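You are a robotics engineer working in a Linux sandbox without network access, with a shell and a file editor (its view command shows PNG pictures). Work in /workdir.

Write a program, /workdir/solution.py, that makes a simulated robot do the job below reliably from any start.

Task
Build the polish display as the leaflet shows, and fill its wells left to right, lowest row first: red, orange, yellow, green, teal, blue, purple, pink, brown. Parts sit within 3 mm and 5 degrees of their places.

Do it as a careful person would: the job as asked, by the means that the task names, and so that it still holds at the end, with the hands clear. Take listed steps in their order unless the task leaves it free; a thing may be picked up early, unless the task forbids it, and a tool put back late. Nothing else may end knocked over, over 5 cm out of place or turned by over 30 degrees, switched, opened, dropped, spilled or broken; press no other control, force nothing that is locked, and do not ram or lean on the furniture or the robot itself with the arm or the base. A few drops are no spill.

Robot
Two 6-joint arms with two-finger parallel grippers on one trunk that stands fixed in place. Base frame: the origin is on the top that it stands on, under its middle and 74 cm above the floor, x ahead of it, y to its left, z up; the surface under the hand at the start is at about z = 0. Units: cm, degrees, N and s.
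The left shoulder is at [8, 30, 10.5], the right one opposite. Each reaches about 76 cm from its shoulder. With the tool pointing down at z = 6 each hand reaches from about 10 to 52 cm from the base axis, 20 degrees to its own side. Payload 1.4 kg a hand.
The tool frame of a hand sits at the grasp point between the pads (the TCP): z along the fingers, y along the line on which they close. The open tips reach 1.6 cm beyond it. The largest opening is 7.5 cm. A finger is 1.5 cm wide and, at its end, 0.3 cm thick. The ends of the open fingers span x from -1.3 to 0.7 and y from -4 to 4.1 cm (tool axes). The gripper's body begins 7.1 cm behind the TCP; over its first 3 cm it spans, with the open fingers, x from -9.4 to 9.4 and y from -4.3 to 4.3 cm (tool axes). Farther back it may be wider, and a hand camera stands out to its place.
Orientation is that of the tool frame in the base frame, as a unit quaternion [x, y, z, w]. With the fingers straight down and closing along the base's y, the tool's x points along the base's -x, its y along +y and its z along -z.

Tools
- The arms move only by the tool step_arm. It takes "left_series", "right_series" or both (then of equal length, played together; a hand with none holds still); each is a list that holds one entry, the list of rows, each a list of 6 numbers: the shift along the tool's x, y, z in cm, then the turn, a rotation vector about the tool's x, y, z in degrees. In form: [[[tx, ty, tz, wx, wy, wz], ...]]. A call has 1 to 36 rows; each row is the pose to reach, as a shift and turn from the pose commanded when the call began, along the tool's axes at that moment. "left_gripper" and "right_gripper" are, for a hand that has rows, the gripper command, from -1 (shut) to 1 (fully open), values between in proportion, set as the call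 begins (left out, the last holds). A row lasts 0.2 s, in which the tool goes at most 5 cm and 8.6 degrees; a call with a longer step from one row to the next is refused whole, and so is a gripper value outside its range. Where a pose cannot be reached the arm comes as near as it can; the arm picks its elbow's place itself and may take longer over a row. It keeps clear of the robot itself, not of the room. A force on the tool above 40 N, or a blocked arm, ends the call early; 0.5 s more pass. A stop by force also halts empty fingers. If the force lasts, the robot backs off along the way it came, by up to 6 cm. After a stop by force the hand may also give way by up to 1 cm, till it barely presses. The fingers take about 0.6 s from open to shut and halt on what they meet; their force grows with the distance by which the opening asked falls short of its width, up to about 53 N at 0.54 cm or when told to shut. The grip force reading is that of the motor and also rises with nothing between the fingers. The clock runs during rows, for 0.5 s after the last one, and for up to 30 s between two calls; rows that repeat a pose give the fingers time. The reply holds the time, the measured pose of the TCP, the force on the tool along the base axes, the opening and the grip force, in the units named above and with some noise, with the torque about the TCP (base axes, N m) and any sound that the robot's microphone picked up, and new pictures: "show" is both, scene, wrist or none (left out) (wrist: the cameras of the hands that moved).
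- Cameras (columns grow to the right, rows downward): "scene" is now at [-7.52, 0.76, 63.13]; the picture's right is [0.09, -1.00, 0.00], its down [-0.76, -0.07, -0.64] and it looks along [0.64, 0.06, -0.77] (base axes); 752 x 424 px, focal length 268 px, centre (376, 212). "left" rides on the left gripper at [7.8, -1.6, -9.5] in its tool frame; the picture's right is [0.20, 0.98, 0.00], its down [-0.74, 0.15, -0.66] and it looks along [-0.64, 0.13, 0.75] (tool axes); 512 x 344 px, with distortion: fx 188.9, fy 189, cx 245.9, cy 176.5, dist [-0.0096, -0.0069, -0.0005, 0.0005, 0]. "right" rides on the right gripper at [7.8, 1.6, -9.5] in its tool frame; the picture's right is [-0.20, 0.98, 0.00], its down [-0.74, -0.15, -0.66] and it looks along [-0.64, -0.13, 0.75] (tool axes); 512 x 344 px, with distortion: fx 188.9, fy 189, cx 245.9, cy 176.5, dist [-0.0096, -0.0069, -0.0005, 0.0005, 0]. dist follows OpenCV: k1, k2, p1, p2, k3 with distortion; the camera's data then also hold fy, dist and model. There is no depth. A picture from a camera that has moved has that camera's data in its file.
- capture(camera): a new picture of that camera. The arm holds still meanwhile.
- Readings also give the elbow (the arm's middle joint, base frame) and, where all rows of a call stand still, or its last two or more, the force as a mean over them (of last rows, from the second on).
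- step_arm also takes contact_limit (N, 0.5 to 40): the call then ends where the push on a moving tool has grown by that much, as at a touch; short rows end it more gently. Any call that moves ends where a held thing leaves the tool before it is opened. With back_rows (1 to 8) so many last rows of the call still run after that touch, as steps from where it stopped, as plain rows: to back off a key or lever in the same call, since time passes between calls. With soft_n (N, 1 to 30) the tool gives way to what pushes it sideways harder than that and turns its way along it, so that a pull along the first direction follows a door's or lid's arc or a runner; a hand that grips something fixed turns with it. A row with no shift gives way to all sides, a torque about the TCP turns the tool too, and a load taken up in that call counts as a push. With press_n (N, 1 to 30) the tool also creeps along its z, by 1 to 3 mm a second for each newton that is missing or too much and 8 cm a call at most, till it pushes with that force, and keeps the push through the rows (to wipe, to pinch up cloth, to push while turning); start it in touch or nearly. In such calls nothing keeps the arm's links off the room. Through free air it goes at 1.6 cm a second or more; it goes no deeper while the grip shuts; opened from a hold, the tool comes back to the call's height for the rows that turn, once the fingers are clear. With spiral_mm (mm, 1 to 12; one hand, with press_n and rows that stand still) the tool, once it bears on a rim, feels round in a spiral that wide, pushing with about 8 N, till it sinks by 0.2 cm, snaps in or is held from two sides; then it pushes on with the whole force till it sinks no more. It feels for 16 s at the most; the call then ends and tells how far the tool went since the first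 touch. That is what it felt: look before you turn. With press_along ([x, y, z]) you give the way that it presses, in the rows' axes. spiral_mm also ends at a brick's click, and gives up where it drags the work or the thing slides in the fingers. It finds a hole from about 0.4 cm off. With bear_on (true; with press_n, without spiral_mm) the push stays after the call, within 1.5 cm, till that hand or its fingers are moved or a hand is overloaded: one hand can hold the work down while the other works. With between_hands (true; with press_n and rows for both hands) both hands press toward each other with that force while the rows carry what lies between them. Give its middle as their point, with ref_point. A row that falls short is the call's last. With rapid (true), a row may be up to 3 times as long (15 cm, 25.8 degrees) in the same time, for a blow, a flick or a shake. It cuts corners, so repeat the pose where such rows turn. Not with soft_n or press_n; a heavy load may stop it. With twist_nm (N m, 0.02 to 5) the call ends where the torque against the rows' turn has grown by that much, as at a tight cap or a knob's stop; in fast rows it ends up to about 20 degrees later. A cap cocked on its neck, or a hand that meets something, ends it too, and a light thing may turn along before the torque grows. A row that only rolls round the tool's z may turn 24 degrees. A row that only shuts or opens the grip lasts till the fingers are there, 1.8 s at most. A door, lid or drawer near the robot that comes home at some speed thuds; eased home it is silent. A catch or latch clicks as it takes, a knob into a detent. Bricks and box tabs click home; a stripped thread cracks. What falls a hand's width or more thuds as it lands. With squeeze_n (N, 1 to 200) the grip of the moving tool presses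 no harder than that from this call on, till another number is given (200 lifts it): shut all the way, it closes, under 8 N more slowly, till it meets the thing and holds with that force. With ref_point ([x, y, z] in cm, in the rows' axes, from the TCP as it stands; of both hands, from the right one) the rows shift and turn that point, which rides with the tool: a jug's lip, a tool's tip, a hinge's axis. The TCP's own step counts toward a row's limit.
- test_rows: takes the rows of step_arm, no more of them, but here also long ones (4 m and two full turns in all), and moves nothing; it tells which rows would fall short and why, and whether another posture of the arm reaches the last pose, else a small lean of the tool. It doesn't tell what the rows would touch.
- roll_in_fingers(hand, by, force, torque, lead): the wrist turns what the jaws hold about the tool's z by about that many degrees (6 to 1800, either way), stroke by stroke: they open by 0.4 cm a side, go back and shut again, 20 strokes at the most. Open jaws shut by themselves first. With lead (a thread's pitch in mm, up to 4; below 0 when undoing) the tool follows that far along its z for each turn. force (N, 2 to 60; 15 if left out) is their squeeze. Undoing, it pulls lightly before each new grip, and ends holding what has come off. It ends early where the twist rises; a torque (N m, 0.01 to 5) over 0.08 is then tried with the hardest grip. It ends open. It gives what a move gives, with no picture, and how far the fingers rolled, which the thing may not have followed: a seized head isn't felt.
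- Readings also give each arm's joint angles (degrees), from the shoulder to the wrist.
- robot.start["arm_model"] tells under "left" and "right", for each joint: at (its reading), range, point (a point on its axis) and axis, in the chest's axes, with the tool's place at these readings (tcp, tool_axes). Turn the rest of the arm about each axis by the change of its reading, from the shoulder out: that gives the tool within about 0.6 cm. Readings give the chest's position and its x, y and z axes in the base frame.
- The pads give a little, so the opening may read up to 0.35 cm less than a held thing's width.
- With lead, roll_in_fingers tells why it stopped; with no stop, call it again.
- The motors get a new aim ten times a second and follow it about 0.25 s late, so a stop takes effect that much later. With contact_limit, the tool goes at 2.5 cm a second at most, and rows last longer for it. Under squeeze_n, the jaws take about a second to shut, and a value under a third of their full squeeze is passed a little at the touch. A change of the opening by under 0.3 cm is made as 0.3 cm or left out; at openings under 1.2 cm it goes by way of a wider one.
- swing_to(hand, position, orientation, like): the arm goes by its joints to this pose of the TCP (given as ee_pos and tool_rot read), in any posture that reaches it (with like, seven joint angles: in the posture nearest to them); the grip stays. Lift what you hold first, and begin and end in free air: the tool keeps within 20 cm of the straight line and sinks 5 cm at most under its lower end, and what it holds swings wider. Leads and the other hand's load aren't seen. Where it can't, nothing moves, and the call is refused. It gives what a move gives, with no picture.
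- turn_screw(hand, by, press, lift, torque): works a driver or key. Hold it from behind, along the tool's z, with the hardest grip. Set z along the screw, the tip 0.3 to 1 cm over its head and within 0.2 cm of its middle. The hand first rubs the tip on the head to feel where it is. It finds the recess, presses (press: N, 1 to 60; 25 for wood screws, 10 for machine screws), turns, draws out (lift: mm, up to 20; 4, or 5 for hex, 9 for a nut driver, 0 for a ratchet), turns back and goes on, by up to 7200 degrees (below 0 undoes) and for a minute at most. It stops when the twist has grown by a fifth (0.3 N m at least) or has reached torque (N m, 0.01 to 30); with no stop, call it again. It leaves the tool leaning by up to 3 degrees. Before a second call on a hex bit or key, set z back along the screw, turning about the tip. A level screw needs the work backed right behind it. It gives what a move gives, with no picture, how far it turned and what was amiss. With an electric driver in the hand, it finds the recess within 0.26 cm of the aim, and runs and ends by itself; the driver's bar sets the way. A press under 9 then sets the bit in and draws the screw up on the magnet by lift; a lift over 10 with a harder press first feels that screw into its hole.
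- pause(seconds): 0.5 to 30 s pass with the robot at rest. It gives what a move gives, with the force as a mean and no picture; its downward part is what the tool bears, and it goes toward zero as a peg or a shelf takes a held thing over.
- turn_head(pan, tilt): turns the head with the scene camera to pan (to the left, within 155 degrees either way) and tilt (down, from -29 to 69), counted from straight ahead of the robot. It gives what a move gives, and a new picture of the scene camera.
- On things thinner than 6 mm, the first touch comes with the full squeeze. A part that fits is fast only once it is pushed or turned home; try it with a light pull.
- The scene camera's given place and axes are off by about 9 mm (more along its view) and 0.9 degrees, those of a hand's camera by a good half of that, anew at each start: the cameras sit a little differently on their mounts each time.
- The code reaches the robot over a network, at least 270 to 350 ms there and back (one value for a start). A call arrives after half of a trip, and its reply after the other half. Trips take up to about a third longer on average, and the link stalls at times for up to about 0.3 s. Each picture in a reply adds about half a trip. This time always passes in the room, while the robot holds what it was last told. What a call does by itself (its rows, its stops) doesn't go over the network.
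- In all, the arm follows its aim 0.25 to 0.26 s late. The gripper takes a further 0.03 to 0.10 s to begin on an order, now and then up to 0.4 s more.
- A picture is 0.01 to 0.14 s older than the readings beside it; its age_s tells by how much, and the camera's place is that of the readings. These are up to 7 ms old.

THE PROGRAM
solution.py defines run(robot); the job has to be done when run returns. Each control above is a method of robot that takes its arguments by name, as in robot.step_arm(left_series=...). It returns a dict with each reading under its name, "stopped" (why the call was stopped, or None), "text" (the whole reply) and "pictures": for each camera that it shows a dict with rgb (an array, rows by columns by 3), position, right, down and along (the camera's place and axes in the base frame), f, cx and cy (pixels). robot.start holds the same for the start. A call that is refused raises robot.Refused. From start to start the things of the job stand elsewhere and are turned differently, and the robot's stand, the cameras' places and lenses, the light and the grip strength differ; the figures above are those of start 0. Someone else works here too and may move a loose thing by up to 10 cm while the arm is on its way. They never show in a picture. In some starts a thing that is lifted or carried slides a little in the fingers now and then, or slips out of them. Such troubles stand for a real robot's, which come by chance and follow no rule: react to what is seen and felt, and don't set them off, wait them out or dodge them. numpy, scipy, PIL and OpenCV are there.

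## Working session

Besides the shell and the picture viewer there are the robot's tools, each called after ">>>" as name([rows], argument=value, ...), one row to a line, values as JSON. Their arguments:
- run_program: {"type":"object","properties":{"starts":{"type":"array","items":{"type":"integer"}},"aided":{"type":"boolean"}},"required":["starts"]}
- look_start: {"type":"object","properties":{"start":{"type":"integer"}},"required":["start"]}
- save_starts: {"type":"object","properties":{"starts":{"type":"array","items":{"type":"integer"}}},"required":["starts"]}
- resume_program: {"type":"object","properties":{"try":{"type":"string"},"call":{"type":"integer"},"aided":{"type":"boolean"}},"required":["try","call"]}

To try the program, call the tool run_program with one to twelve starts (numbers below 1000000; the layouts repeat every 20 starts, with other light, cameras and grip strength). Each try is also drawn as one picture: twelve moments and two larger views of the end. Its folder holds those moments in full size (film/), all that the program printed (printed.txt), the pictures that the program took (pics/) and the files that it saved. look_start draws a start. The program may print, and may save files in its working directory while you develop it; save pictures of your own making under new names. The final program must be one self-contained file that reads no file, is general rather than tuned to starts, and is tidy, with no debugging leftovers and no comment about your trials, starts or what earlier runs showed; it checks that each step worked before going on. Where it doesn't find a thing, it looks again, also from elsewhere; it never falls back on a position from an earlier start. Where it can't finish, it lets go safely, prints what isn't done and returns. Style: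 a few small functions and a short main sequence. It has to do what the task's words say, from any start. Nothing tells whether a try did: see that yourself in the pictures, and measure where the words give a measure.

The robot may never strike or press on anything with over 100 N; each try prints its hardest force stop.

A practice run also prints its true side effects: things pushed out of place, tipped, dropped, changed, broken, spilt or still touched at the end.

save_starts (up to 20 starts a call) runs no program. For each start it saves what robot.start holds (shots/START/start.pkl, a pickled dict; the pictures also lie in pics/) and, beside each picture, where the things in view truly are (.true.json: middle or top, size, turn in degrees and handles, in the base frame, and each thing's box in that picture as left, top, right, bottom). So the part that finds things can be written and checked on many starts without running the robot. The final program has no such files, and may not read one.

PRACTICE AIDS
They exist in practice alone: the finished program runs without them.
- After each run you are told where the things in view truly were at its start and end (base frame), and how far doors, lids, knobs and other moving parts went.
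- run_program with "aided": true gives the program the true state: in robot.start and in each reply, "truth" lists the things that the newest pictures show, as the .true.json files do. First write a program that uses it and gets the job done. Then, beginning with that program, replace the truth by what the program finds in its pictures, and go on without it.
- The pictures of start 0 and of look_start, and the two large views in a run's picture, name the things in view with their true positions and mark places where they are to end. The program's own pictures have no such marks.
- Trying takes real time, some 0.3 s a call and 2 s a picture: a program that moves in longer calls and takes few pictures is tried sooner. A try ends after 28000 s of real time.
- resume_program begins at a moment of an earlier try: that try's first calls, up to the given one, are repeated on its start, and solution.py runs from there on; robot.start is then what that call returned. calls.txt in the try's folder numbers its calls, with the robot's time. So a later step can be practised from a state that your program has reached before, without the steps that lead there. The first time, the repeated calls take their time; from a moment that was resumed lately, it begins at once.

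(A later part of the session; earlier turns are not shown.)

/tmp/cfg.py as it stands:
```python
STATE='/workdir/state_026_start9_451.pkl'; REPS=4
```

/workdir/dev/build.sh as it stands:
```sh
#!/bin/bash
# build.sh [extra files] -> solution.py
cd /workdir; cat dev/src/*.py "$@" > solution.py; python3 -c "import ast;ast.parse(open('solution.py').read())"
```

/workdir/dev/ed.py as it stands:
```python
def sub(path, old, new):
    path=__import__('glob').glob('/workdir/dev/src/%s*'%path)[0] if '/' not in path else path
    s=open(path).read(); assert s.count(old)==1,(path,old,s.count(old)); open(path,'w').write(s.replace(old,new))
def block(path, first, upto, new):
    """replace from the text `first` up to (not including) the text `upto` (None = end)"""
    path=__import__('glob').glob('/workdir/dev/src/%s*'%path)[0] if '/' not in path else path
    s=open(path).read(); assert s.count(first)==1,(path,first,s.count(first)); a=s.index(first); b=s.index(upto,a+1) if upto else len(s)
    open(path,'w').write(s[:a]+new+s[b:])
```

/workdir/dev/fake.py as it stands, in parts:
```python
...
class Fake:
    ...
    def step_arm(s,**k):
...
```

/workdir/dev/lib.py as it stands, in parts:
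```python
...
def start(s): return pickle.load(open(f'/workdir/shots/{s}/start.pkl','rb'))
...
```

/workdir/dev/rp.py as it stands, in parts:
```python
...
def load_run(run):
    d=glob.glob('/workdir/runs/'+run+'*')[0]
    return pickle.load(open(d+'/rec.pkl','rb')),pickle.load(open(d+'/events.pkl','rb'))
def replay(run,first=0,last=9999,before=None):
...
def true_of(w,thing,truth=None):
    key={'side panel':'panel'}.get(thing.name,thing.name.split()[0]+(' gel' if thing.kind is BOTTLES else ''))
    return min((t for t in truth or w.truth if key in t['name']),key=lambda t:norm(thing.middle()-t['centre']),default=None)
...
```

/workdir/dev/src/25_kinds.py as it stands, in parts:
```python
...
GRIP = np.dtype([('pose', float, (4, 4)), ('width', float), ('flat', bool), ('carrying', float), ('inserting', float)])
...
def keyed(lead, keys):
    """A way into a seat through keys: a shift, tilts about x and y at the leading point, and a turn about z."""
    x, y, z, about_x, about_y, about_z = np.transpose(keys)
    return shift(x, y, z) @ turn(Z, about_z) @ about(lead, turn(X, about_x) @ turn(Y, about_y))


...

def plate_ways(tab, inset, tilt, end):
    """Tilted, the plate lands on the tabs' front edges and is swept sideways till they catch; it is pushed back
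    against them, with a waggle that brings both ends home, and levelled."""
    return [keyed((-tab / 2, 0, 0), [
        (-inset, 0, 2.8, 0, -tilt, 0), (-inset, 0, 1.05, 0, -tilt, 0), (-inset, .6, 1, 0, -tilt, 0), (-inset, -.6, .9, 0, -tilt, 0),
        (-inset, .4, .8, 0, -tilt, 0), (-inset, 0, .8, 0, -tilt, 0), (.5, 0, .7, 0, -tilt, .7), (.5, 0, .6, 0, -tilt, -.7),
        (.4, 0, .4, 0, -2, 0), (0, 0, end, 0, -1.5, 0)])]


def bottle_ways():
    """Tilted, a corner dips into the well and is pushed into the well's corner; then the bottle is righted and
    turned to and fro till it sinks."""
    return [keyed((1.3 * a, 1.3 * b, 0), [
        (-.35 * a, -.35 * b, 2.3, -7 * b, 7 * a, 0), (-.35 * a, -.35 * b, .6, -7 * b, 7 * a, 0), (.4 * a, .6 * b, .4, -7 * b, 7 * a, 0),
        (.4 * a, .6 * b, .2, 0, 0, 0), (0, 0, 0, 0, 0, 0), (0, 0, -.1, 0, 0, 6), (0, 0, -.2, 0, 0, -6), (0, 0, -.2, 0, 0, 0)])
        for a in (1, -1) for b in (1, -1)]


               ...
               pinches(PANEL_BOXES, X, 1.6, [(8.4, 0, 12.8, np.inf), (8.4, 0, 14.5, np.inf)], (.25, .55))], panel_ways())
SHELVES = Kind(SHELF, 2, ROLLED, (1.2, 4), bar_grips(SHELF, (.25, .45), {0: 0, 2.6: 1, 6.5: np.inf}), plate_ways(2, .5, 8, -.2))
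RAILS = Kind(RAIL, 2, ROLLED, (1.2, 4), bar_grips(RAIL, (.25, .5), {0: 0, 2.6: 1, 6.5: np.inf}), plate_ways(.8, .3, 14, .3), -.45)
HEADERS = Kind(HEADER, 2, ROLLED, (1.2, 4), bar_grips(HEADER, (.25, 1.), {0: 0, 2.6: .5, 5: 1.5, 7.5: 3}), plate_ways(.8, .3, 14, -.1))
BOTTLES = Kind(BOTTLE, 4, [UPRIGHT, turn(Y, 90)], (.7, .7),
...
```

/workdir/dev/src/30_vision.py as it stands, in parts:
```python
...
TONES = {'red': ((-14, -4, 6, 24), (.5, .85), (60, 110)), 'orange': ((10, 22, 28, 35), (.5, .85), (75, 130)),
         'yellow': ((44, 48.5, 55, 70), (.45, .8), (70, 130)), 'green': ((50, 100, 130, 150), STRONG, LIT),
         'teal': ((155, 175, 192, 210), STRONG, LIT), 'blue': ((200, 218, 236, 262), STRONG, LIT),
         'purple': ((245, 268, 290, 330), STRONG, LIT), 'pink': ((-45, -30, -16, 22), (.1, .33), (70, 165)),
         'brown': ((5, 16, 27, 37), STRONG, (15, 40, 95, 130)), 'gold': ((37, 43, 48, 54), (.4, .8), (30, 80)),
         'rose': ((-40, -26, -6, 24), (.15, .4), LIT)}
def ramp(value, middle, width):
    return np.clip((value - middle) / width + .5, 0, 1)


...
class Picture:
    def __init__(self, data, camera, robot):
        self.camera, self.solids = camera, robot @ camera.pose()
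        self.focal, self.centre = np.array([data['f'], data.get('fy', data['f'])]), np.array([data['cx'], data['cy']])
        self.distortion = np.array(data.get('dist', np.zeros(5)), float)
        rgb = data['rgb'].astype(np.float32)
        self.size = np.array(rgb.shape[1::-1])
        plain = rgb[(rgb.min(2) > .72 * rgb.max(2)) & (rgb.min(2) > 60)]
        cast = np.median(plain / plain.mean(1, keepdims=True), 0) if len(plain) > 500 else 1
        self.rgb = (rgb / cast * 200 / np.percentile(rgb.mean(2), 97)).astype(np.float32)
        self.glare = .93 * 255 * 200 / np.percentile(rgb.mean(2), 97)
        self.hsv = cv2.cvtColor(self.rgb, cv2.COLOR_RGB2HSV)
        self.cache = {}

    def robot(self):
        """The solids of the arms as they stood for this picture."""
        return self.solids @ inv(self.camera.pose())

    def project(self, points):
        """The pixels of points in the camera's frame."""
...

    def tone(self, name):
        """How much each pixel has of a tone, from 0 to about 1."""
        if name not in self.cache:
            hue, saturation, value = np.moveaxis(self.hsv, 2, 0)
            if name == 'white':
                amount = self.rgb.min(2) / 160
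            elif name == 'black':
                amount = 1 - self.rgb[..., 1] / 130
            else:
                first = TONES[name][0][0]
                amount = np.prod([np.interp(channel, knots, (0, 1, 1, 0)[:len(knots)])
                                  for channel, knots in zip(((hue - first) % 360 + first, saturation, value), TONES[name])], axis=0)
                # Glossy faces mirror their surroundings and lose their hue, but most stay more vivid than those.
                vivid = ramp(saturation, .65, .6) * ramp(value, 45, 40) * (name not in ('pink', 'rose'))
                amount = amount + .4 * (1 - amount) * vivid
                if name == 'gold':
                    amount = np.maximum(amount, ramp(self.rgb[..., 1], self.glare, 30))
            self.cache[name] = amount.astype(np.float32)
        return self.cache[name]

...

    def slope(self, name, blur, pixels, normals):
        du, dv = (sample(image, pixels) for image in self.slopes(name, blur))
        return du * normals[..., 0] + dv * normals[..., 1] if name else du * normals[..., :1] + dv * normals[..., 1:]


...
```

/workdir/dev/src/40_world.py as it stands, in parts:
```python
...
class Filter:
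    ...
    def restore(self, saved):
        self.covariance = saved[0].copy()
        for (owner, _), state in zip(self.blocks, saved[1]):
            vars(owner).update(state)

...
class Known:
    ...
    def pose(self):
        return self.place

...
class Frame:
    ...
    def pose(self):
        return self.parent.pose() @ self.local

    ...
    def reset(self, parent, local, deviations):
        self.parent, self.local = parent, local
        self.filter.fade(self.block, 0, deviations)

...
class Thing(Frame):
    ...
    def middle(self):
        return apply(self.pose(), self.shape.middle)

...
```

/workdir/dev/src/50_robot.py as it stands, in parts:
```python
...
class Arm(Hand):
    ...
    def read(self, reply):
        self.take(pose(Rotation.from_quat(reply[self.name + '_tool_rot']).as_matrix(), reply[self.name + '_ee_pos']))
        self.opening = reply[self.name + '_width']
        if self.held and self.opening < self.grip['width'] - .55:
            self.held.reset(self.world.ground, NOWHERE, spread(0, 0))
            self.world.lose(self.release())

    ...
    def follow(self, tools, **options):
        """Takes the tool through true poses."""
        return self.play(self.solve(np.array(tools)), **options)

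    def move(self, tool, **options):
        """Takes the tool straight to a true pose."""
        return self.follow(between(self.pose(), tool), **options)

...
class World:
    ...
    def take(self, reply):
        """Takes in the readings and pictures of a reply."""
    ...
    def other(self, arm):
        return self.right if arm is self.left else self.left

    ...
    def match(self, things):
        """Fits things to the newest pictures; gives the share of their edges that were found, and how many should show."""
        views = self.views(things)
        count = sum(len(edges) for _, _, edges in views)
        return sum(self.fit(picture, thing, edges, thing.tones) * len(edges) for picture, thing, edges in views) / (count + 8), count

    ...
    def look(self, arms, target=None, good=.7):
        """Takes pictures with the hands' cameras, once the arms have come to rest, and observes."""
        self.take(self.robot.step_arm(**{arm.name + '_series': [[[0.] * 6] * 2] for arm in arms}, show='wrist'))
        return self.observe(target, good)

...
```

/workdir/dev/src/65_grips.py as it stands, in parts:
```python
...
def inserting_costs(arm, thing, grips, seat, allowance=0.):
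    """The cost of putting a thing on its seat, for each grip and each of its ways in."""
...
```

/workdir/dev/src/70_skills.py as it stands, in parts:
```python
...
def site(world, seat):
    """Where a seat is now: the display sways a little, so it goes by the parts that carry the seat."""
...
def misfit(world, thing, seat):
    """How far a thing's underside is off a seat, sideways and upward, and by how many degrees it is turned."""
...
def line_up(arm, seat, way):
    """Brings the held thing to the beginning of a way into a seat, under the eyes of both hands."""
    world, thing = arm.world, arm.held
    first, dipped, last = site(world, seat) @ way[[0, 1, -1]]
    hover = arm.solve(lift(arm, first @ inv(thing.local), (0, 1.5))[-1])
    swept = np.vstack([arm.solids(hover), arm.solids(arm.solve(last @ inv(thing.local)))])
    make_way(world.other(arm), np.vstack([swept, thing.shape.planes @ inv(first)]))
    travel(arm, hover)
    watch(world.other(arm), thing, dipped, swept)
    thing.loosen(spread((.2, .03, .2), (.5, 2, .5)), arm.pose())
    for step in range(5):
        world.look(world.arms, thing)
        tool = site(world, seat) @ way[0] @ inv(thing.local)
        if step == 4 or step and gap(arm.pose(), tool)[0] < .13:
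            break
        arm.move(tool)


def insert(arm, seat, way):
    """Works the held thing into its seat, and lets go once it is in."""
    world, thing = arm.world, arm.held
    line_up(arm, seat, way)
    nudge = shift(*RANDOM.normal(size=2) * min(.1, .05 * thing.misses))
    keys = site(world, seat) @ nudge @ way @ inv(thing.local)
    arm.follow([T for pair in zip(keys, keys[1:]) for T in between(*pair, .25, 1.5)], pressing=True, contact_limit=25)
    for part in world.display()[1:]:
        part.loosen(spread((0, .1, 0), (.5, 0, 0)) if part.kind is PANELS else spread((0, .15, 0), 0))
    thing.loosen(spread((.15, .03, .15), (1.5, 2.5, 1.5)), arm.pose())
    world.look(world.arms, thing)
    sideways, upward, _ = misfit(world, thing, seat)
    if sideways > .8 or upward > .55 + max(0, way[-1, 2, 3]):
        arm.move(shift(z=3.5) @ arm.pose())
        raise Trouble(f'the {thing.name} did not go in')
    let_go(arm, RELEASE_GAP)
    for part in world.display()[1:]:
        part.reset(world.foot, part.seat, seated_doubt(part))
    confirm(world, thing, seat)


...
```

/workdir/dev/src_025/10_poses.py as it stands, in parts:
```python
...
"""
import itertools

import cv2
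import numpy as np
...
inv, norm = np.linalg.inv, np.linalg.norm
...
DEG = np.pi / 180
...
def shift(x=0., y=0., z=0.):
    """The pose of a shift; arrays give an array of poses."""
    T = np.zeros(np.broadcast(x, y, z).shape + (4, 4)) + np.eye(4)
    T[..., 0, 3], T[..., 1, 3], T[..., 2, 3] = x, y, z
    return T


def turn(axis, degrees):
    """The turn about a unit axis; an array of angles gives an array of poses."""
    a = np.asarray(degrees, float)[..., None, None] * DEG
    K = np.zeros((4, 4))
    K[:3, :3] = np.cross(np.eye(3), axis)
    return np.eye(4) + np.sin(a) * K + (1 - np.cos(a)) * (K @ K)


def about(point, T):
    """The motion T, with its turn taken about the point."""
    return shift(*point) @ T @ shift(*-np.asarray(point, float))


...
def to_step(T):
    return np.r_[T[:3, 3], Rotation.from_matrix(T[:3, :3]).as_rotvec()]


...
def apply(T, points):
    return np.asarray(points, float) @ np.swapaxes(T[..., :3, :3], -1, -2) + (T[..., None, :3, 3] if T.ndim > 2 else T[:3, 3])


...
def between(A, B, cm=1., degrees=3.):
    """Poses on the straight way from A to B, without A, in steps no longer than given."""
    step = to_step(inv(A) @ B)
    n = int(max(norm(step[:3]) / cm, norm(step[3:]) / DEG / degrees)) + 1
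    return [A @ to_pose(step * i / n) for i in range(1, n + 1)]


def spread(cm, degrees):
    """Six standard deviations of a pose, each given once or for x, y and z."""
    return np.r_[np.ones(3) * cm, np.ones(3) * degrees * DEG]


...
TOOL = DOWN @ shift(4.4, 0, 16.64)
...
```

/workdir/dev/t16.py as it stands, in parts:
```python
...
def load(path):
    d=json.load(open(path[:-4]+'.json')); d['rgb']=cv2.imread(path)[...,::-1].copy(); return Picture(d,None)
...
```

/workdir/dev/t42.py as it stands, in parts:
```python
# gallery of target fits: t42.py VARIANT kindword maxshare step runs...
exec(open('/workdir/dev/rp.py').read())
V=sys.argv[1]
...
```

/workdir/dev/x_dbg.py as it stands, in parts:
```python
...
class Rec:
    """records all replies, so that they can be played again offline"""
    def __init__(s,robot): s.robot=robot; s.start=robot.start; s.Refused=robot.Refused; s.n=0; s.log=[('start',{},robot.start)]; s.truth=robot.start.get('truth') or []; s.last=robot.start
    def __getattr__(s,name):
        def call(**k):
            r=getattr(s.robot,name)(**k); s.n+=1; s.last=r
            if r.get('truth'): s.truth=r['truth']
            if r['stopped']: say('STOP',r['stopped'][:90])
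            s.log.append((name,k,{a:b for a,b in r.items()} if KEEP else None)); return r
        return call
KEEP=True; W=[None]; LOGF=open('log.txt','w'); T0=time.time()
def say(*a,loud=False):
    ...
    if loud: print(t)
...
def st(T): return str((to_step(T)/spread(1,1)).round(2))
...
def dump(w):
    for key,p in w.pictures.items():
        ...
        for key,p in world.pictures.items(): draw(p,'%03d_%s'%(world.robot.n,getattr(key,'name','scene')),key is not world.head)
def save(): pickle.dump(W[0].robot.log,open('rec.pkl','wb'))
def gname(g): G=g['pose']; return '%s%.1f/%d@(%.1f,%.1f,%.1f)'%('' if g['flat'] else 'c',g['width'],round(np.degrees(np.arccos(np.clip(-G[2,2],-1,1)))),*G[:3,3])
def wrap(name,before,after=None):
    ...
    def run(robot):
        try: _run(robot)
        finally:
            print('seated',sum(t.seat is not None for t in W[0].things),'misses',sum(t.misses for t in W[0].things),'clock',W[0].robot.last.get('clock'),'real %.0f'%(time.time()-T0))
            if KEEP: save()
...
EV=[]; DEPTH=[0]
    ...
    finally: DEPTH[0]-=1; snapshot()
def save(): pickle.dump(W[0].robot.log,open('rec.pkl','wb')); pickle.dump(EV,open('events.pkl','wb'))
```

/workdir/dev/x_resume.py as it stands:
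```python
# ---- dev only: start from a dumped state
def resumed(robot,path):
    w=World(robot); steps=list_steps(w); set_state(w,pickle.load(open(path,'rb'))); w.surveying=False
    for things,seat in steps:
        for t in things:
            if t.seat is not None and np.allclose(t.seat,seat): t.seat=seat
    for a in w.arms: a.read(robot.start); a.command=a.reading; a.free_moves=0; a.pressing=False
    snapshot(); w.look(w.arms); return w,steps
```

```bash
cd /workdir; cp -r dev/src dev/src_027; python3 - <<'EOF'
exec(open('dev/ed.py').read())
sub('10','import itertools\n','import itertools\nfrom functools import lru_cache\n')
sub('30','''        self.cache = {}\n''','')
block('30','    def tone(self, name):','    def slope(self','''    @lru_cache(60)
    def tone(self, name):
        """How much each pixel has of a tone, from 0 to about 1."""
        if name == 'white':
            return self.rgb.min(2) / 160
        if name == 'black':
            return 1 - self.rgb[..., 1] / 130
        hue, saturation, value = np.moveaxis(self.hsv, 2, 0)
        first = TONES[name][0][0]
        amount = np.prod([np.interp(channel, knots, (0, 1, 1, 0)[:len(knots)])
                          for channel, knots in zip(((hue - first) % 360 + first, saturation, value), TONES[name])], axis=0)
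        # Glossy faces mirror their surroundings and lose their hue, but most stay more vivid than those.
        vivid = ramp(saturation, .65, .6) * ramp(value, 45, 40) * (name not in ('pink', 'rose'))
        amount = amount + .4 * (1 - amount) * vivid
        if name == 'gold':
            amount = np.maximum(amount, ramp(self.rgb[..., 1], self.glare, 30))
        return amount.astype(np.float32)

    @lru_cache(30)
    def slopes(self, name, blur):
        """The gradient of a tone, or with no name of the colours, scaled so that a step of 1 gives about 1."""
        image = cv2.GaussianBlur(self.tone(name) if name else self.rgb / 200, (0, 0), blur)
        return [cv2.Sobel(image, -1, *d) * np.float32(np.hypot(blur, .8) * .31) for d in ((1, 0), (0, 1))]

''')
block('25','def plate_ways(','def bottle_ways','''def plate_ways(tab, inset, tilt, sweep, push, end):
    """Tilted, the plate lands on the tabs' front edges and is swept sideways till they catch; it is pushed back
    against them, with a waggle that brings both ends home, and levelled."""
    return [keyed((-tab / 2, 0, 0), [
        (-inset, 0, 2.8, 0, -tilt, 0), (-inset, 0, 1.05, 0, -tilt, 0), (-inset, sweep, 1, 0, -tilt, 0), (-inset, -sweep, .9, 0, -tilt, 0),
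        (-inset, .67 * sweep, .8, 0, -tilt, 0), (-inset, 0, .8, 0, -tilt, 0), (push, 0, .7, 0, -tilt, .7), (push, 0, .6, 0, -tilt, -.7),
        (.4, 0, .4, 0, -2, 0), (0, 0, end, 0, -1.5, 0)])]


''')
sub('25','plate_ways(2, .5, 8, -.2))','plate_ways(2, .5, 8, .6, .5, -.2))')
sub('25','plate_ways(.8, .3, 14, .3), -.45)','plate_ways(.8, .3, 14, .6, .5, .3), -.45)')
sub('25','plate_ways(.8, .3, 14, -.1))','plate_ways(.8, .4, 14, 1, .7, -.3))')
sub('70','''def insert(arm, seat, way):
    """Works the held thing into its seat, and lets go once it is in."""
    world, thing = arm.world, arm.held
    line_up(arm, seat, way)
    nudge''','''def far_end_down(thing):
    """A lean of the held header that bears down on the end away from the wrist, where the arm gives way more."""
    lean = np.clip(.25 * inv(TOOL @ thing.local)[1, 3], -2.5, 2.5) * (thing.kind is HEADERS)
    return about((0, 2.5 * lean, 0), turn(X, lean))


def work_in(arm, seat, way):
    """Presses the held thing along a way into a seat, and looks at it."""
    world, thing = arm.world, arm.held
    nudge''')
sub('70','''    world.look(world.arms, thing)
    sideways, upward, _ = misfit(world, thing, seat)
    if sideways''','''    return world.look(world.arms, thing)[0]


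def insert(arm, seat, way):
    """Works the held thing into its seat, and lets go once it is in."""
    world, thing = arm.world, arm.held
    way = way @ far_end_down(thing)
    line_up(arm, seat, way)
    work_in(arm, seat, way)
    sideways, upward, _ = misfit(world, thing, seat)
    if sideways''')
p='/workdir/dev/x_dbg.py'
sub(p,"s.log=[('start',{},robot.start)];","s.f=open('rec.pkl','wb'); pickle.dump(('start',{},robot.start),s.f);")
sub(p,"            s.log.append((name,k,{a:b for a,b in r.items()} if KEEP else None)); return r","            pickle.dump((name,k,{a:b for a,b in r.items()} if KEEP else None),s.f); return r")
sub(p,"def save(): pickle.dump(W[0].robot.log,open('rec.pkl','wb'))\n","")
sub(p,"def save(): pickle.dump(W[0].robot.log,open('rec.pkl','wb')); pickle.dump(EV,open('events.pkl','wb'))","""def save(): W[0].robot.f.flush(); pickle.dump(EV,open('events.pkl','wb'))
def header_truth(w):
    h=w.things[-1]; d=h.middle()-w.neck.place[:3,3]; f=w.robot.start['pictures']['scene']['f']
    r=w.robot.robot.turn_head(pan=float(np.degrees(np.arctan2(d[1],d[0]))),tilt=float(np.degrees(np.arctan2(-d[2],norm(d[:2]))-np.arctan(212/f))+3))
    return [t for t in r.get('truth',[]) if 'header' in t['name']]""")
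sub(p,"'real %.0f'%(time.time()-T0))","'real %.0f'%(time.time()-T0),'MB',__import__('resource').getrusage(0).ru_maxrss//1024)")
p='/workdir/dev/rp.py'
sub(p,"    return pickle.load(open(d+'/rec.pkl','rb')),pickle.load(open(d+'/events.pkl','rb'))","""    f=open(d+'/rec.pkl','rb'); L=pickle.load(f)
    if isinstance(L,tuple):
        L=[L]
        try:
            while True: L.append(pickle.load(f))
        except Exception: pass
    return L,pickle.load(open(d+'/events.pkl','rb'))""")
EOF
cat > dev/x_h2.py <<'EOF'
def run(robot):
    w,steps=resumed(robot,STATE); seat=steps[-1][1]; thing=w.things[-1]; arm=thing.parent; R=[]
    held=np.array([arm.grip],GRIP); held['pose']=inv(thing.local); costs=inserting_costs(arm,thing,held,seat,.2)[0]
    way0=thing.kind.ways[costs.argmin()]; say('wrist',inv(TOOL@thing.local)[:3,3],st(far_end_down(thing)),gname(arm.grip),loud=True)
    try:
      for rep in range(REPS):
            way=way0@far_end_down(thing); line_up(arm,seat,way); thing.misses=1
            free=work_in(arm,seat,way); flip=pose(np.round(way0[-1,:3,:3]),0)
            E=inv(site(w,seat))@thing.pose()@flip; ends=apply(E,[(0,-8.8,0),(0,8.8,0)])-[(0,-8.8,0),(0,8.8,0)]
            saved=w.filter.save(); thing.reset(w.foot,inv(w.foot.pose())@site(w,seat),spread(.12,(.6,3,.6))); seated=w.match([thing])[0]; w.filter.restore(saved)
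            t=header_truth(w); f=[x for x in w.robot.truth if 'foot' in x['name']]
            if t and f:
                F=shift(*f[0]['centre'])@turn(Z,f[0]['yaw']+90)@shift(z=-.9); tt='true %s yaw %.1f tilt %.1f'%(apply(inv(F@seat),t[0]['centre'])-(0,0,1.8),(t[0]['yaw']-f[0]['yaw']+90)%180-90,t[0]['tilt'])
            else: tt='no truth'
            say(ends[0].round(2),ends[1].round(2),'free %.2f seated %.2f'%(free,seated),tt,loud=True)
            arm.move(shift(z=3.5)@arm.pose())
    finally: save()
EOF
echo "STATE='/workdir/state_026_start9_451.pkl'; REPS=8" > /tmp/cfg.py; dev/build.sh dev/x_dbg.py dev/state.py dev/x_resume.py dev/x_h2.py /tmp/cfg.py; ls runs | tail -8; sed -n 1,3p runs/026_start9/calls.txt | cut -c1-100
```

```text
025_start3
026_start4
026_start5
026_start6
026_start7
026_start8
026_start9
027_start9
1 2.4 s step_arm
2 4.6 s step_arm
3 8.9 s step_arm
```

>>> resume_program(try="026_start9", call=451, aided=true)

```text
start 9: the program crashed; ended at 1432 s after 14 calls; force stops 0; side effects: riser sign is still touched; picture: runs/028_start9/film.png
truly, at the start (base frame, cm): marble display foot middle [37.5, 15.7, 0.9], turned -90.0 degrees; stepped side panel middle [33.7, 53.1, 11.0], turned -86.0 degrees; stepped side panel middle [34.1, 47.7, 11.0], turned -86.0 degrees; white display shelf middle [35.2, 32.6, 1.6], turned 4.0 degrees; square red gel bottle middle [54.8, -11.4, 1.3], turned -75.0 degrees; square orange gel bottle middle [32.1, -25.4, 4.0], turned -90.0 degrees; square yellow gel bottle middle [48.9, -27.6, 4.0], turned 72.0 degrees; white display shelf middle [37.3, -5.0, 1.6], turned 0.0 degrees; square green gel bottle middle [42.5, -25.4, 4.0], turned -90.0 degrees; square teal gel bottle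 middle [12.9, -18.0, 3.2], turned 156.0 degrees; square blue gel bottle middle [42.5, -19.2, 4.0], turned -90.0 degrees; white display shelf middle [37.3, -12.2, 1.6], turned 0.0 degrees; square purple gel bottle middle [37.3, -25.4, 4.0], turned -90.0 degrees; square pink gel bottle middle [32.1, -19.2, 4.0], turned -90.0 degrees; square brown gel bottle middle [15.3, -11.3, 3.2], turned -85.0 degrees; gold front rail middle [34.8, 38.1, 1.7], turned 4.0 degrees
truly, at the end (base frame, cm): marble display foot middle [37.5, 15.7, 0.9], turned -90.0 degrees; stepped side panel middle [37.5, 7.0, 10.6], turned -90.0 degrees; stepped side panel middle [37.6, 24.6, 10.6], turned -90.0 degrees; white display shelf middle [42.6, 15.8, 11.8], turned -90.0 degrees; square red gel bottle middle [32.6, 20.9, 7.8], turned 0.0 degrees; square orange gel bottle middle [32.6, 15.8, 7.8], turned 0.0 degrees; square yellow gel bottle middle [32.6, 10.6, 7.8], turned -179.0 degrees; white display shelf middle [37.6, 15.8, 8.3], turned -90.0 degrees; square green gel bottle middle [37.7, 21.0, 11.3], turned -90.0 degrees; square teal gel bottle middle [37.6, 15.7, 11.3], turned -89.0 degrees; square blue gel bottle middle [37.6, 10.6, 11.3], turned -90.0 degrees; white display shelf middle [32.6, 15.8, 4.8], turned 90.0 degrees; square purple gel bottle middle [42.7, 20.9, 14.8], turned 1.0 degrees; square pink gel bottle middle [42.7, 15.7, 14.8], turned -1.0 degrees; square brown gel bottle middle [42.6, 10.5, 14.8], turned 0.0 degrees; gold front rail middle [29.1, 15.8, 3.5], turned -90.0 degrees
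[1] [1] wrist [  0.04 -18.44  14.57] [ 0.   -0.01 -0.27 -2.5   0.    0.  ] 1.6/60@(0.0,-6.1,2.5)
Traceback (most recent call last):
  File "solution.py", line 1890, in run
    t=header_truth(w); f=[x for x in w.robot.truth if 'foot' in x['name']]
  File "solution.py", line 1844, in header_truth
    h=w.things[-1]; d=h.middle()-w.neck.place[:3,3]; f=w.robot.start['pictures']['scene']['f']
                                                       ~~~~~~~~~~~~~~~~~~~~~~~~~^^^^^^^^^
KeyError: 'scene'
```

```bash
cd /workdir; python3 - <<'EOF'
exec(open('dev/ed.py').read())
p='/workdir/dev/x_dbg.py'
sub(p,"f=w.robot.start['pictures']['scene']['f']","f=w.__dict__.get('f_') or w.robot.robot.turn_head(pan=0,tilt=10)['pictures']['scene']['f']; w.f_=f")
sub(p,"if 'header' in t['name']]","if 'riser' in t['name']]")
s=open(p).read().replace("{'side panel':'panel'}","{'side panel':'panel','header':'riser'}"); open(p,'w').write(s)
p='/workdir/dev/rp.py'; s=open(p).read().replace("{'side panel':'panel'}","{'side panel':'panel','header':'riser'}"); open(p,'w').write(s)
EOF
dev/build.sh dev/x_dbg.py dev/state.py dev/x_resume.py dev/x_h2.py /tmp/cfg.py
```

```text
(no output)
```

>>> resume_program(try="026_start9", call=451, aided=true)

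```text
start 9: the program ran to its end; ended at 1648 s after 110 calls; force stops 0; side effects: riser sign is still touched; picture: runs/029_start9/film.png
truly, at the start (base frame, cm): marble display foot middle [37.5, 15.7, 0.9], turned -90.0 degrees; stepped side panel middle [33.7, 53.1, 11.0], turned -86.0 degrees; stepped side panel middle [34.1, 47.7, 11.0], turned -86.0 degrees; white display shelf middle [35.2, 32.6, 1.6], turned 4.0 degrees; square red gel bottle middle [54.8, -11.4, 1.3], turned -75.0 degrees; square orange gel bottle middle [32.1, -25.4, 4.0], turned -90.0 degrees; square yellow gel bottle middle [48.9, -27.6, 4.0], turned 72.0 degrees; white display shelf middle [37.3, -5.0, 1.6], turned 0.0 degrees; square green gel bottle middle [42.5, -25.4, 4.0], turned -90.0 degrees; square teal gel bottle middle [12.9, -18.0, 3.2], turned 156.0 degrees; square blue gel bottle middle [42.5, -19.2, 4.0], turned -90.0 degrees; white display shelf middle [37.3, -12.2, 1.6], turned 0.0 degrees; square purple gel bottle middle [37.3, -25.4, 4.0], turned -90.0 degrees; square pink gel bottle middle [32.1, -19.2, 4.0], turned -90.0 degrees; square brown gel bottle middle [15.3, -11.3, 3.2], turned -85.0 degrees; gold front rail middle [34.8, 38.1, 1.7], turned 4.0 degrees
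truly, at the end (base frame, cm): marble display foot middle [37.5, 15.7, 0.9], turned -90.0 degrees; stepped side panel middle [37.5, 6.9, 10.6], turned -90.0 degrees; stepped side panel middle [37.5, 24.5, 10.6], turned -90.0 degrees; white display shelf middle [42.6, 15.7, 11.8], turned -90.0 degrees; square red gel bottle middle [32.6, 20.9, 7.8], turned 0.0 degrees; square orange gel bottle middle [32.6, 15.7, 7.8], turned 0.0 degrees; square yellow gel bottle middle [32.6, 10.5, 7.8], turned -179.0 degrees; white display shelf middle [37.6, 15.7, 8.3], turned -90.0 degrees; square green gel bottle middle [37.7, 20.9, 11.3], turned -90.0 degrees; square teal gel bottle middle [37.6, 15.7, 11.3], turned -89.0 degrees; square blue gel bottle middle [37.6, 10.5, 11.3], turned -90.0 degrees; white display shelf middle [32.6, 15.7, 4.8], turned 90.0 degrees; square purple gel bottle middle [42.6, 20.8, 14.8], turned 0.0 degrees; square pink gel bottle middle [42.7, 15.6, 14.8], turned -1.0 degrees; square brown gel bottle middle [42.6, 10.4, 14.8], turned 0.0 degrees; pink header sign middle [45.0, 15.2, 23.4], turned -89.0 degrees
[1] [1] wrist [  0.05 -18.44  14.57] [ 0.   -0.01 -0.27 -2.5   0.    0.  ] 1.6/60@(0.0,-6.1,2.5)
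[17] [17] [0.06 0.11 0.51] [0.14 0.1  0.15] free 0.80 seated 0.77 no truth
[26] [26] [0.37 0.36 1.31] [0.08 0.35 1.37] free 0.86 seated 0.30 no truth
[39] [39] [0.1  0.2  1.07] [0.1  0.2  1.11] free 0.84 seated 0.60 no truth
[48] [48] [0.09 0.18 1.04] [0.09 0.18 1.13] free 0.87 seated 0.67 no truth
[59] [59] [0.06 0.09 0.61] [0.21 0.09 0.22] free 0.85 seated 0.76 no truth
[74] [74] [0.13 0.2  1.08] [0.23 0.2  0.81] free 0.87 seated 0.71 no truth
[85] [85] [0.11 0.17 1.08] [0.19 0.17 0.99] free 0.88 seated 0.65 no truth
[100] [100] [0.55 0.15 1.3 ] [0.45 0.15 1.45] free 0.86 seated 0.09 no truth
```

```bash
cd /workdir; sed -i "s/,'header':'riser'//; s/if 'riser' in t/if 'header' in t/" dev/x_dbg.py dev/rp.py; cat runs/027_start9/printed.txt | cut -c1-130; cat dev/sh.py; ls runs/029_start9/*.jpg | wc -l; grep -c . runs/029_start9/log.txt
```

```text
[13] [13] l2 OK  [-0.01  0.45  0.35] [-0.68  0.44  0.53] err [ 0.03  0.05 -0.11] pivot 3
[26] [26] l3.5 OK  [-0.    0.49  0.59] [-0.79  0.47  0.53] err [-0.07  0.11  0.13] pivot 3
[41] [41] l2.5a1 OK  [-0.01  0.54  0.41] [-0.87  0.52  0.52] err [-0.08  0.06 -0.08] pivot 4
[54] [54] base BAD [-0.1   0.72  0.98] [-0.62  0.69  1.68] err [0.01 0.04 0.01] pivot 5
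[63] [63] l2 BAD [-0.07  0.68  0.87] [-0.08  0.68  0.72] err [ 0.04 -0.09 -0.06] pivot 7
[78] [78] l3.5 OK  [-0.01  0.57  0.54] [-0.88  0.55  0.52] err [-0.03  0.07 -0.05] pivot 4
[93] [93] l2.5a1 OK  [0.08 0.   0.26] [ 0.02 -0.   -0.08] err [ 0.05  0.04 -0.03] pivot 2
[102] [102] base OK  [-0.07  0.6   0.27] [-1.    0.58  0.61] err [-0.06  0.17 -0.  ] pivot 4
[115] [115] l2 OK  [-0.03  0.57  0.34] [-0.95  0.55  0.56] err [ 0.11 -0.   -0.07] pivot 4
[124] [124] l3.5 OK  [-0.05  0.61  0.54] [-0.94  0.59  0.55] err [ 0.06  0.05 -0.15] pivot 5
[137] [137] l2.5a1 OK  [-0.07  0.55  0.55] [-0.94  0.53  0.52] err [0.11 0.01 0.08] pivot 5
[152] [152] base OK  [-0.04  0.45  0.05] [-0.76  0.43  0.66] err [ 0.07 -0.08 -0.11] pivot 3
[165] [165] l2 OK  [-0.06  0.53  0.32] [-0.78  0.51  0.61] err [-0.05  0.02 -0.05] pivot 4
[178] [178] l3.5 OK  [-0.03  0.53  0.53] [-0.81  0.51  0.62] err [0.   0.02 0.04] pivot 4
[191] [191] l2.5a1 OK  [-0.04  0.38  0.49] [-0.65  0.37  0.28] err [-0.05 -0.04 -0.04] pivot 3
[204] [204] base OK  [ 0.03 -0.09  0.01] [ 0.13 -0.09 -0.04] err [0.13 0.11 0.03] pivot 1
[205] {'l2': [1, 0, 1, 1], 'l3.5': [1, 1, 1, 1], 'l2.5a1': [1, 1, 1, 1], 'base': [0, 1, 1, 1]}
import sys,cv2,numpy as np,glob
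# sh.py rundir cols scale prefix[:x0,y0,x1,y1] ...
run,cols,scale=glob.glob('/workdir/runs/'+sys.argv[1]+'*')[0],int(sys.argv[2]),float(sys.argv[3]); ims=[]
for a in sys.argv[4:]:
    pat,*crop=a.split(':')
    for f in sorted(glob.glob(run+'/'+pat+'*')):
        im=cv2.imread(f)
        if crop: x0,y0,x1,y1=map(int,crop[0].split(',')); im=im[y0:y1,x0:x1]
        ims.append(cv2.resize(im,None,fx=scale,fy=scale,interpolation=cv2.INTER_AREA if scale<1 else cv2.INTER_CUBIC))
h=max(i.shape[0] for i in ims); w=max(i.shape[1] for i in ims)
ims=[cv2.copyMakeBorder(i,0,h-i.shape[0],0,w-i.shape[1],0) for i in ims]
while len(ims)%cols: ims.append(ims[0]*0)
cv2.imwrite('/workdir/pics/a.png',np.vstack([np.hstack(ims[i:i+cols]) for i in range(0,len(ims),cols)]))
74
128
```

```bash
cd /workdir; ls runs/029_start9/ | grep "^d0[0-5]" | tr '\n' ' '; python3 dev/sh.py 029_start9 2 .75 d017 d039 d048
```

```text
d001_left.jpg d001_right.jpg d008_left.jpg d008_right.jpg d010_left.jpg d010_right.jpg d012_left.jpg d012_right.jpg d014_left.jpg d014_right.jpg d017_left.jpg d017_right.jpg d021_left.jpg d021_right.jpg d023_left.jpg d023_right.jpg d026_left.jpg d026_right.jpg d030_left.jpg d030_right.jpg d032_left.jpg d032_right.jpg d034_left.jpg d034_right.jpg d036_left.jpg d036_right.jpg d039_left.jpg d039_right.jpg d043_left.jpg d043_right.jpg d045_left.jpg d045_right.jpg d048_left.jpg d048_right.jpg d052_left.jpg d052_right.jpg d054_left.jpg d054_right.jpg d056_left.jpg d056_right.jpg d059_left.jpg d059_right.jpg 
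```

View /workdir/pics/a.png

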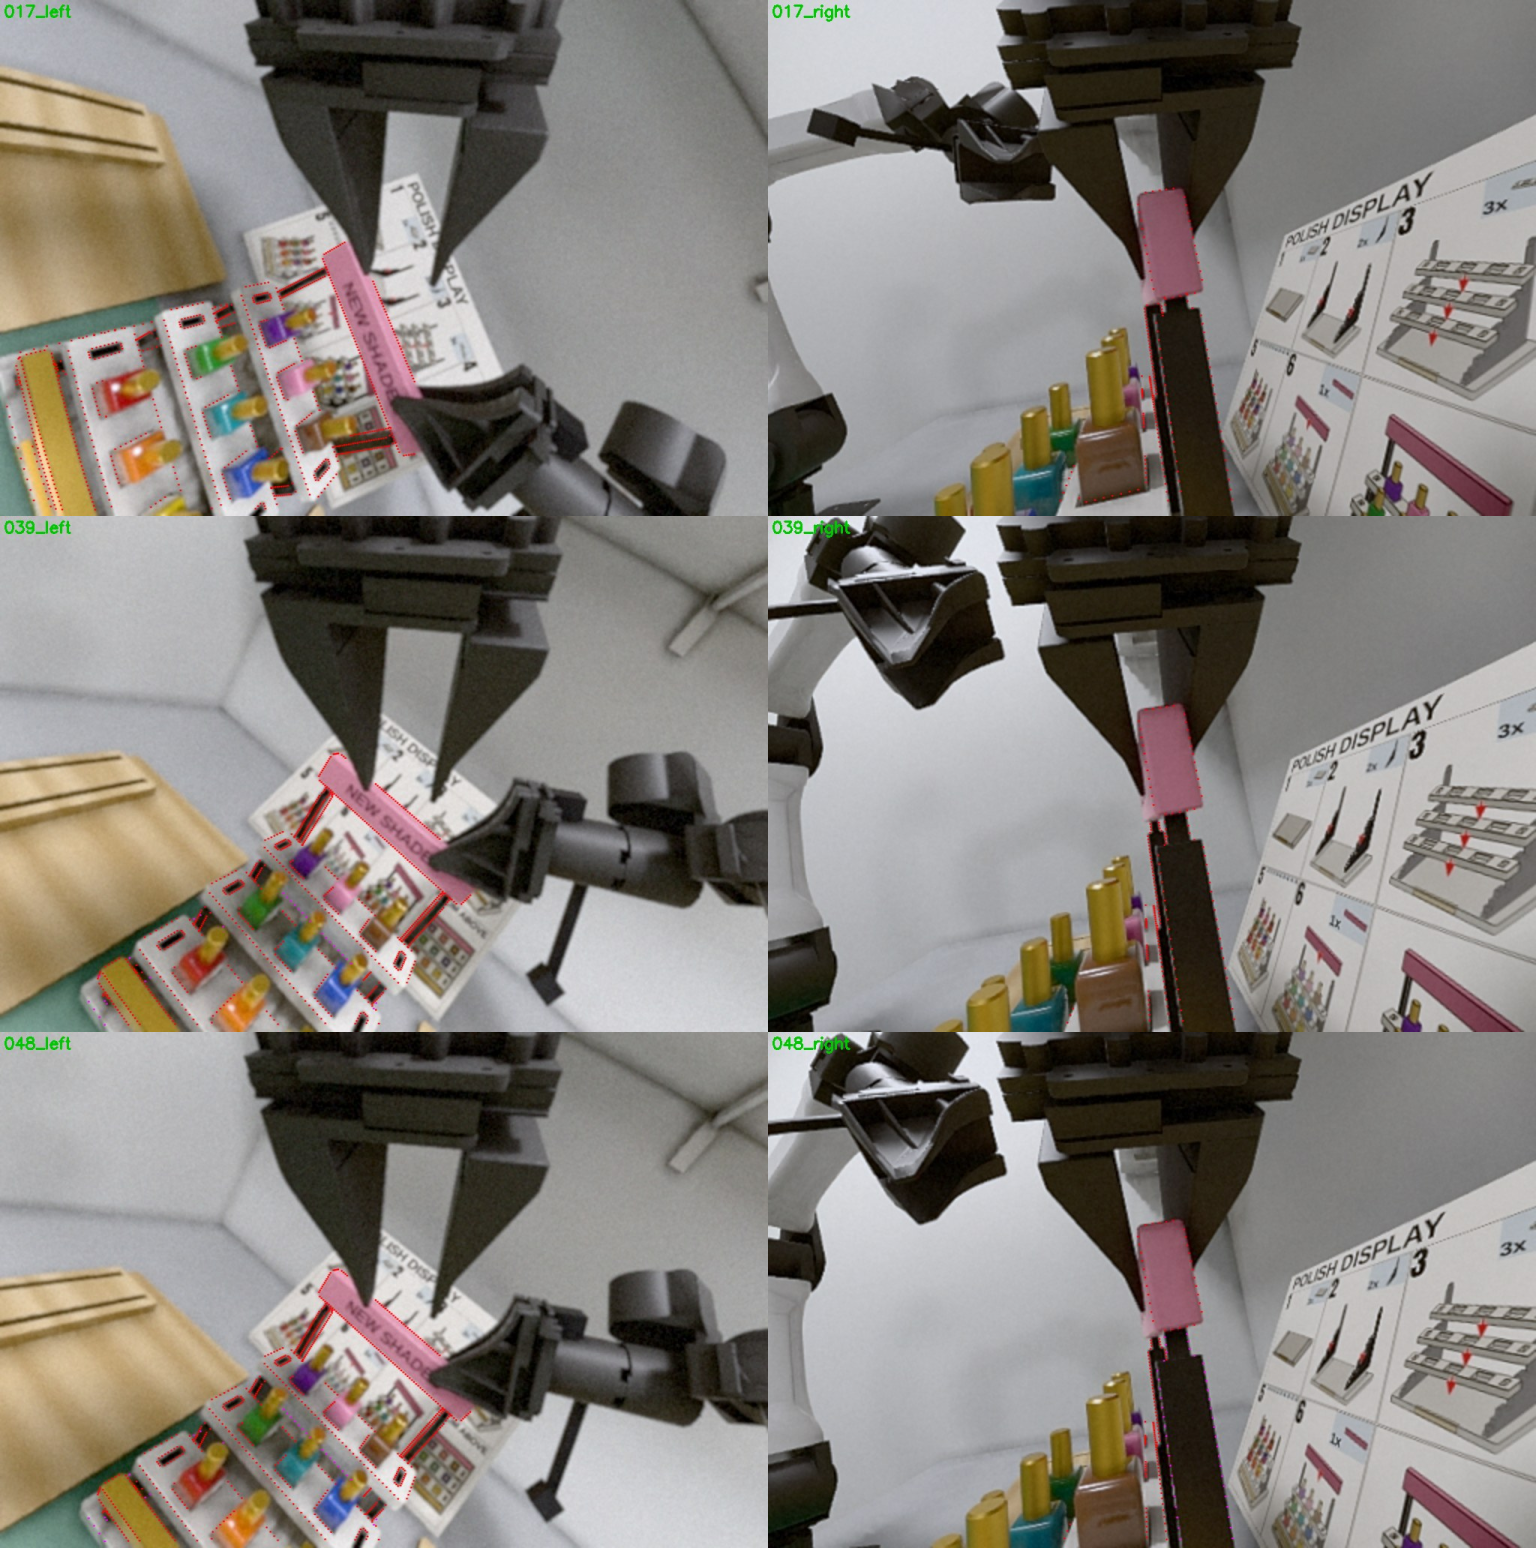

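```bash
cd /workdir; cat > dev/x_h3.py <<'EOF'
def run(robot):
    w,steps=resumed(robot,STATE); seat=steps[-1][1]; thing=w.things[-1]; arm=thing.parent; R=[]
    held=np.array([arm.grip],GRIP); held['pose']=inv(thing.local); costs=inserting_costs(arm,thing,held,seat,.2)[0]
    way0=thing.kind.ways[costs.argmin()]; flip=pose(np.round(way0[-1,:3,:3]),0)
    f=[x for x in robot.start['truth'] if 'foot' in x['name']][0]; F=shift(*f['centre'])@turn(Z,f['yaw']+90)@shift(z=-.9)
    try:
      for rep in range(REPS):
            way=way0@far_end_down(thing); line_up(arm,seat,way); S=site(w,seat)
            keys=S@way@inv(thing.local); ims=[]; ims2=[]
            for k in range(len(keys)):
                if k: arm.follow(between(keys[k-1],keys[k],.25,1.5),pressing=True,contact_limit=25)
                r=w.robot.step_arm(**{a.name+'_series':[[[0.]*6]*2] for a in w.arms},show='wrist'); w.take(r)
                t=header_truth(w); E=inv(S)@thing.pose()@flip; C=inv(S)@keys[k]@thing.local@flip
                say(k,'cmd',apply(C,(0,0,1.8))-(0,0,1.8),'read',apply(E,(0,0,1.8))-(0,0,1.8),(to_step(E)/DEG)[3:].round(1),'true',t and (apply(inv(F@seat),t[0]['centre'])-(0,0,1.8),t[0]['yaw']-f['yaw'],t[0]['tilt']),'F',r[arm.name+'_wrist_force'],loud=rep<2)
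                for a,l,pt in ((arm,ims,(0,-8.8,.3)),(w.other(arm),ims2,(0,8.8,.3))):
                    p=w.pictures[a]; c=p.project(apply(inv(a.camera.pose())@S,pt)).astype(int); h=30 if a is arm else 20
                    l.append(cv2.rotate(cv2.resize(cv2.getRectSubPix(r['pictures'][a.name]['rgb'][...,::-1].copy(),(2*h,2*h),(float(c[0]),float(c[1]))),(160,160),interpolation=cv2.INTER_CUBIC),cv2.ROTATE_180))
            R+= [np.hstack(ims),np.hstack(ims2)]
            arm.move(shift(z=3.5)@arm.pose())
    finally: save(); cv2.imwrite('strip.png',(255*(np.vstack(R)/255.)**.7).astype(np.uint8))
EOF
echo "STATE='/workdir/state_026_start9_451.pkl'; REPS=4" > /tmp/cfg.py; dev/build.sh dev/x_dbg.py dev/state.py dev/x_resume.py dev/x_h3.py /tmp/cfg.py
```

```text
(no output)
```

>>> resume_program(try="026_start9", call=451, aided=true)

```text
start 9: the program ran to its end; ended at 1661 s after 163 calls; force stops 0; side effects: riser sign is still touched; picture: runs/030_start9/film.png
truly, at the start (base frame, cm): marble display foot middle [37.5, 15.7, 0.9], turned -90.0 degrees; stepped side panel middle [33.7, 53.1, 11.0], turned -86.0 degrees; stepped side panel middle [34.1, 47.7, 11.0], turned -86.0 degrees; white display shelf middle [35.2, 32.6, 1.6], turned 4.0 degrees; square red gel bottle middle [54.8, -11.4, 1.3], turned -75.0 degrees; square orange gel bottle middle [32.1, -25.4, 4.0], turned -90.0 degrees; square yellow gel bottle middle [48.9, -27.6, 4.0], turned 72.0 degrees; white display shelf middle [37.3, -5.0, 1.6], turned 0.0 degrees; square green gel bottle middle [42.5, -25.4, 4.0], turned -90.0 degrees; square teal gel bottle middle [12.9, -18.0, 3.2], turned 156.0 degrees; square blue gel bottle middle [42.5, -19.2,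 4.0], turned -90.0 degrees; white display shelf middle [37.3, -12.2, 1.6], turned 0.0 degrees; square purple gel bottle middle [37.3, -25.4, 4.0], turned -90.0 degrees; square pink gel bottle middle [32.1, -19.2, 4.0], turned -90.0 degrees; square brown gel bottle middle [15.3, -11.3, 3.2], turned -85.0 degrees; gold front rail middle [34.8, 38.1, 1.7], turned 4.0 degrees
truly, at the end (base frame, cm): marble display foot middle [37.5, 15.7, 0.9], turned -90.0 degrees; stepped side panel middle [37.4, 6.9, 10.6], turned -90.0 degrees; stepped side panel middle [37.6, 24.5, 10.6], turned -90.0 degrees; white display shelf middle [42.6, 15.7, 11.8], turned -90.0 degrees; square red gel bottle middle [32.7, 20.9, 7.8], turned -1.0 degrees; square orange gel bottle middle [32.6, 15.8, 7.8], turned 0.0 degrees; square yellow gel bottle middle [32.6, 10.6, 7.8], turned -179.0 degrees; white display shelf middle [37.6, 15.7, 8.3], turned -91.0 degrees; square green gel bottle middle [37.7, 20.9, 11.3], turned -90.0 degrees; square teal gel bottle middle [37.6, 15.7, 11.3], turned -90.0 degrees; square blue gel bottle middle [37.6, 10.5, 11.3], turned -90.0 degrees; white display shelf middle [32.6, 15.7, 4.8], turned 89.0 degrees; square purple gel bottle middle [42.7, 20.9, 14.8], turned 0.0 degrees; square pink gel bottle middle [42.7, 15.7, 14.8], turned -1.0 degrees; square brown gel bottle middle [42.6, 10.4, 14.8], turned 0.0 degrees; pink header sign middle [44.3, 15.6, 23.9], turned -87.0 degrees
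-1. ,  0. ,  2.6]), 0.0, 13) F [-0.3, 0.1, -1.6]
[18] [18] 1 cmd [-0.78  0.07  0.83] read [-0.6   0.21  1.38] [ -1.9 -14.6  -0.4] true [] F [2.9, 2.5, 1.8]
[20] [20] 2 cmd [-0.78  1.07  0.78] read [-0.77  1.26  1.37] [ -1.8 -14.5  -0. ] true (array([-0.7,  1.1,  1.4]), 0.0, 14) F [-3.5, -4.3, -1.8]
[22] [22] 3 cmd [-0.78 -0.93  0.68] read [-0.61 -0.4   1.33] [ -1.4 -14.8  -0.3] true [] F [3.5, 3.1, 1.7]
[24] [24] 4 cmd [-0.78  0.74  0.58] read [-0.77  1.01  1.26] [ -1.4 -14.8   0.1] true (array([-0.8,  0.9,  1.3]), 0.0, 14) F [-4.3, -1.9, -1.6]
[26] [26] 5 cmd [-0.78  0.07  0.58] read [-0.64  0.48  1.26] [ -1.5 -14.7  -0.2] true (array([-0.8,  0.5,  1.3]), 0.0, 14) F [-2.6, -1.2, -1.8]
[28] [28] 6 cmd [0.32 0.07 0.48] read [0.12 0.35 1.11] [ -1.5 -14.    0.7] true (array([-0.2,  0.4,  1.2]), 1.0, 13) F [-5.4, -2.6, -0.4]
[30] [30] 7 cmd [0.32 0.08 0.38] read [0.05 0.49 1.2 ] [ -1.  -14.2   0.1] true (array([-0.2,  0.6,  1.3]), 1.0, 14) F [3.8, 0.9, 3.9]
[32] [32] 8 cmd [0.35 0.07 0.14] read [0.29 0.45 1.13] [-0.8 -2.7  0.4] true (array([0.1, 0.5, 1.2]), 1.0, 2) F [2.3, 1.1, 5.3]
[34] [34] 9 cmd [-0.04  0.07 -0.56] read [0.1  0.75 1.21] [ 0.  -3.3  0.8] true (array([0. , 0.7, 1.4]), 1.0, 3) F [1.6, 1.4, 5.7]
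[47] [47] 0 cmd [-0.78  0.07  2.58] read [-0.72  0.09  2.71] [ -2.6 -14.5  -0.6] true (array([-0.9,  0. ,  2.8]), 0.0, 13) F [-2.1, -1.6, -2.6]
[49] [49] 1 cmd [-0.78  0.07  0.83] read [-0.78  0.42  1.31] [ -1.4 -14.6   0.2] true (array([-1. ,  0.4,  1.3]), 1.0, 13) F [4.0, 2.0, 2.2]
[51] [51] 2 cmd [-0.78  1.07  0.78] read [-0.87  1.33  1.25] [ -1.5 -14.6   0.5] true (array([-1. ,  1.2,  1.3]), 1.0, 13) F [-3.2, -2.4, -3.1]
[53] [53] 3 cmd [-0.78 -0.93  0.68] read [-0.96 -0.58  0.91] [ -1.7 -14.3   0.3] true [] F [2.6, 3.5, 2.0]
[55] [55] 4 cmd [-0.78  0.74  0.58] read [-1.13  0.92  0.82] [ -1.8 -14.    0.6] true [] F [-4.7, -3.2, -3.0]
[57] [57] 5 cmd [-0.78  0.07  0.58] read [-0.98  0.56  0.87] [ -1.7 -14.4   0.5] true [] F [2.3, 2.3, 2.3]
[59] [59] 6 cmd [0.32 0.07 0.48] read [-0.56  0.41  0.8 ] [ -1.4 -13.3   1.9] true [] F [-4.0, -1.0, 0.3]
[61] [61] 7 cmd [0.32 0.08 0.38] read [-0.55  0.62  0.82] [ -1.1 -14.2   1.5] true (array([-1. ,  0.7,  0.9]), 3.0, 13) F [2.7, 2.3, 3.3]
[63] [63] 8 cmd [0.35 0.07 0.14] read [-0.34  0.53  0.93] [-0.9 -2.1  1.5] true (array([-0.7,  0.6,  1.1]), 3.0, 1) F [-2.7, -1.1, 0.9]
[65] [65] 9 cmd [-0.04  0.07 -0.56] read [-0.34  0.72  0.11] [-0.8 -2.9  2. ] true (array([-0.7,  0.7,  0.2]), 3.0, 2) F [-4.3, -2.7, -4.0]
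```

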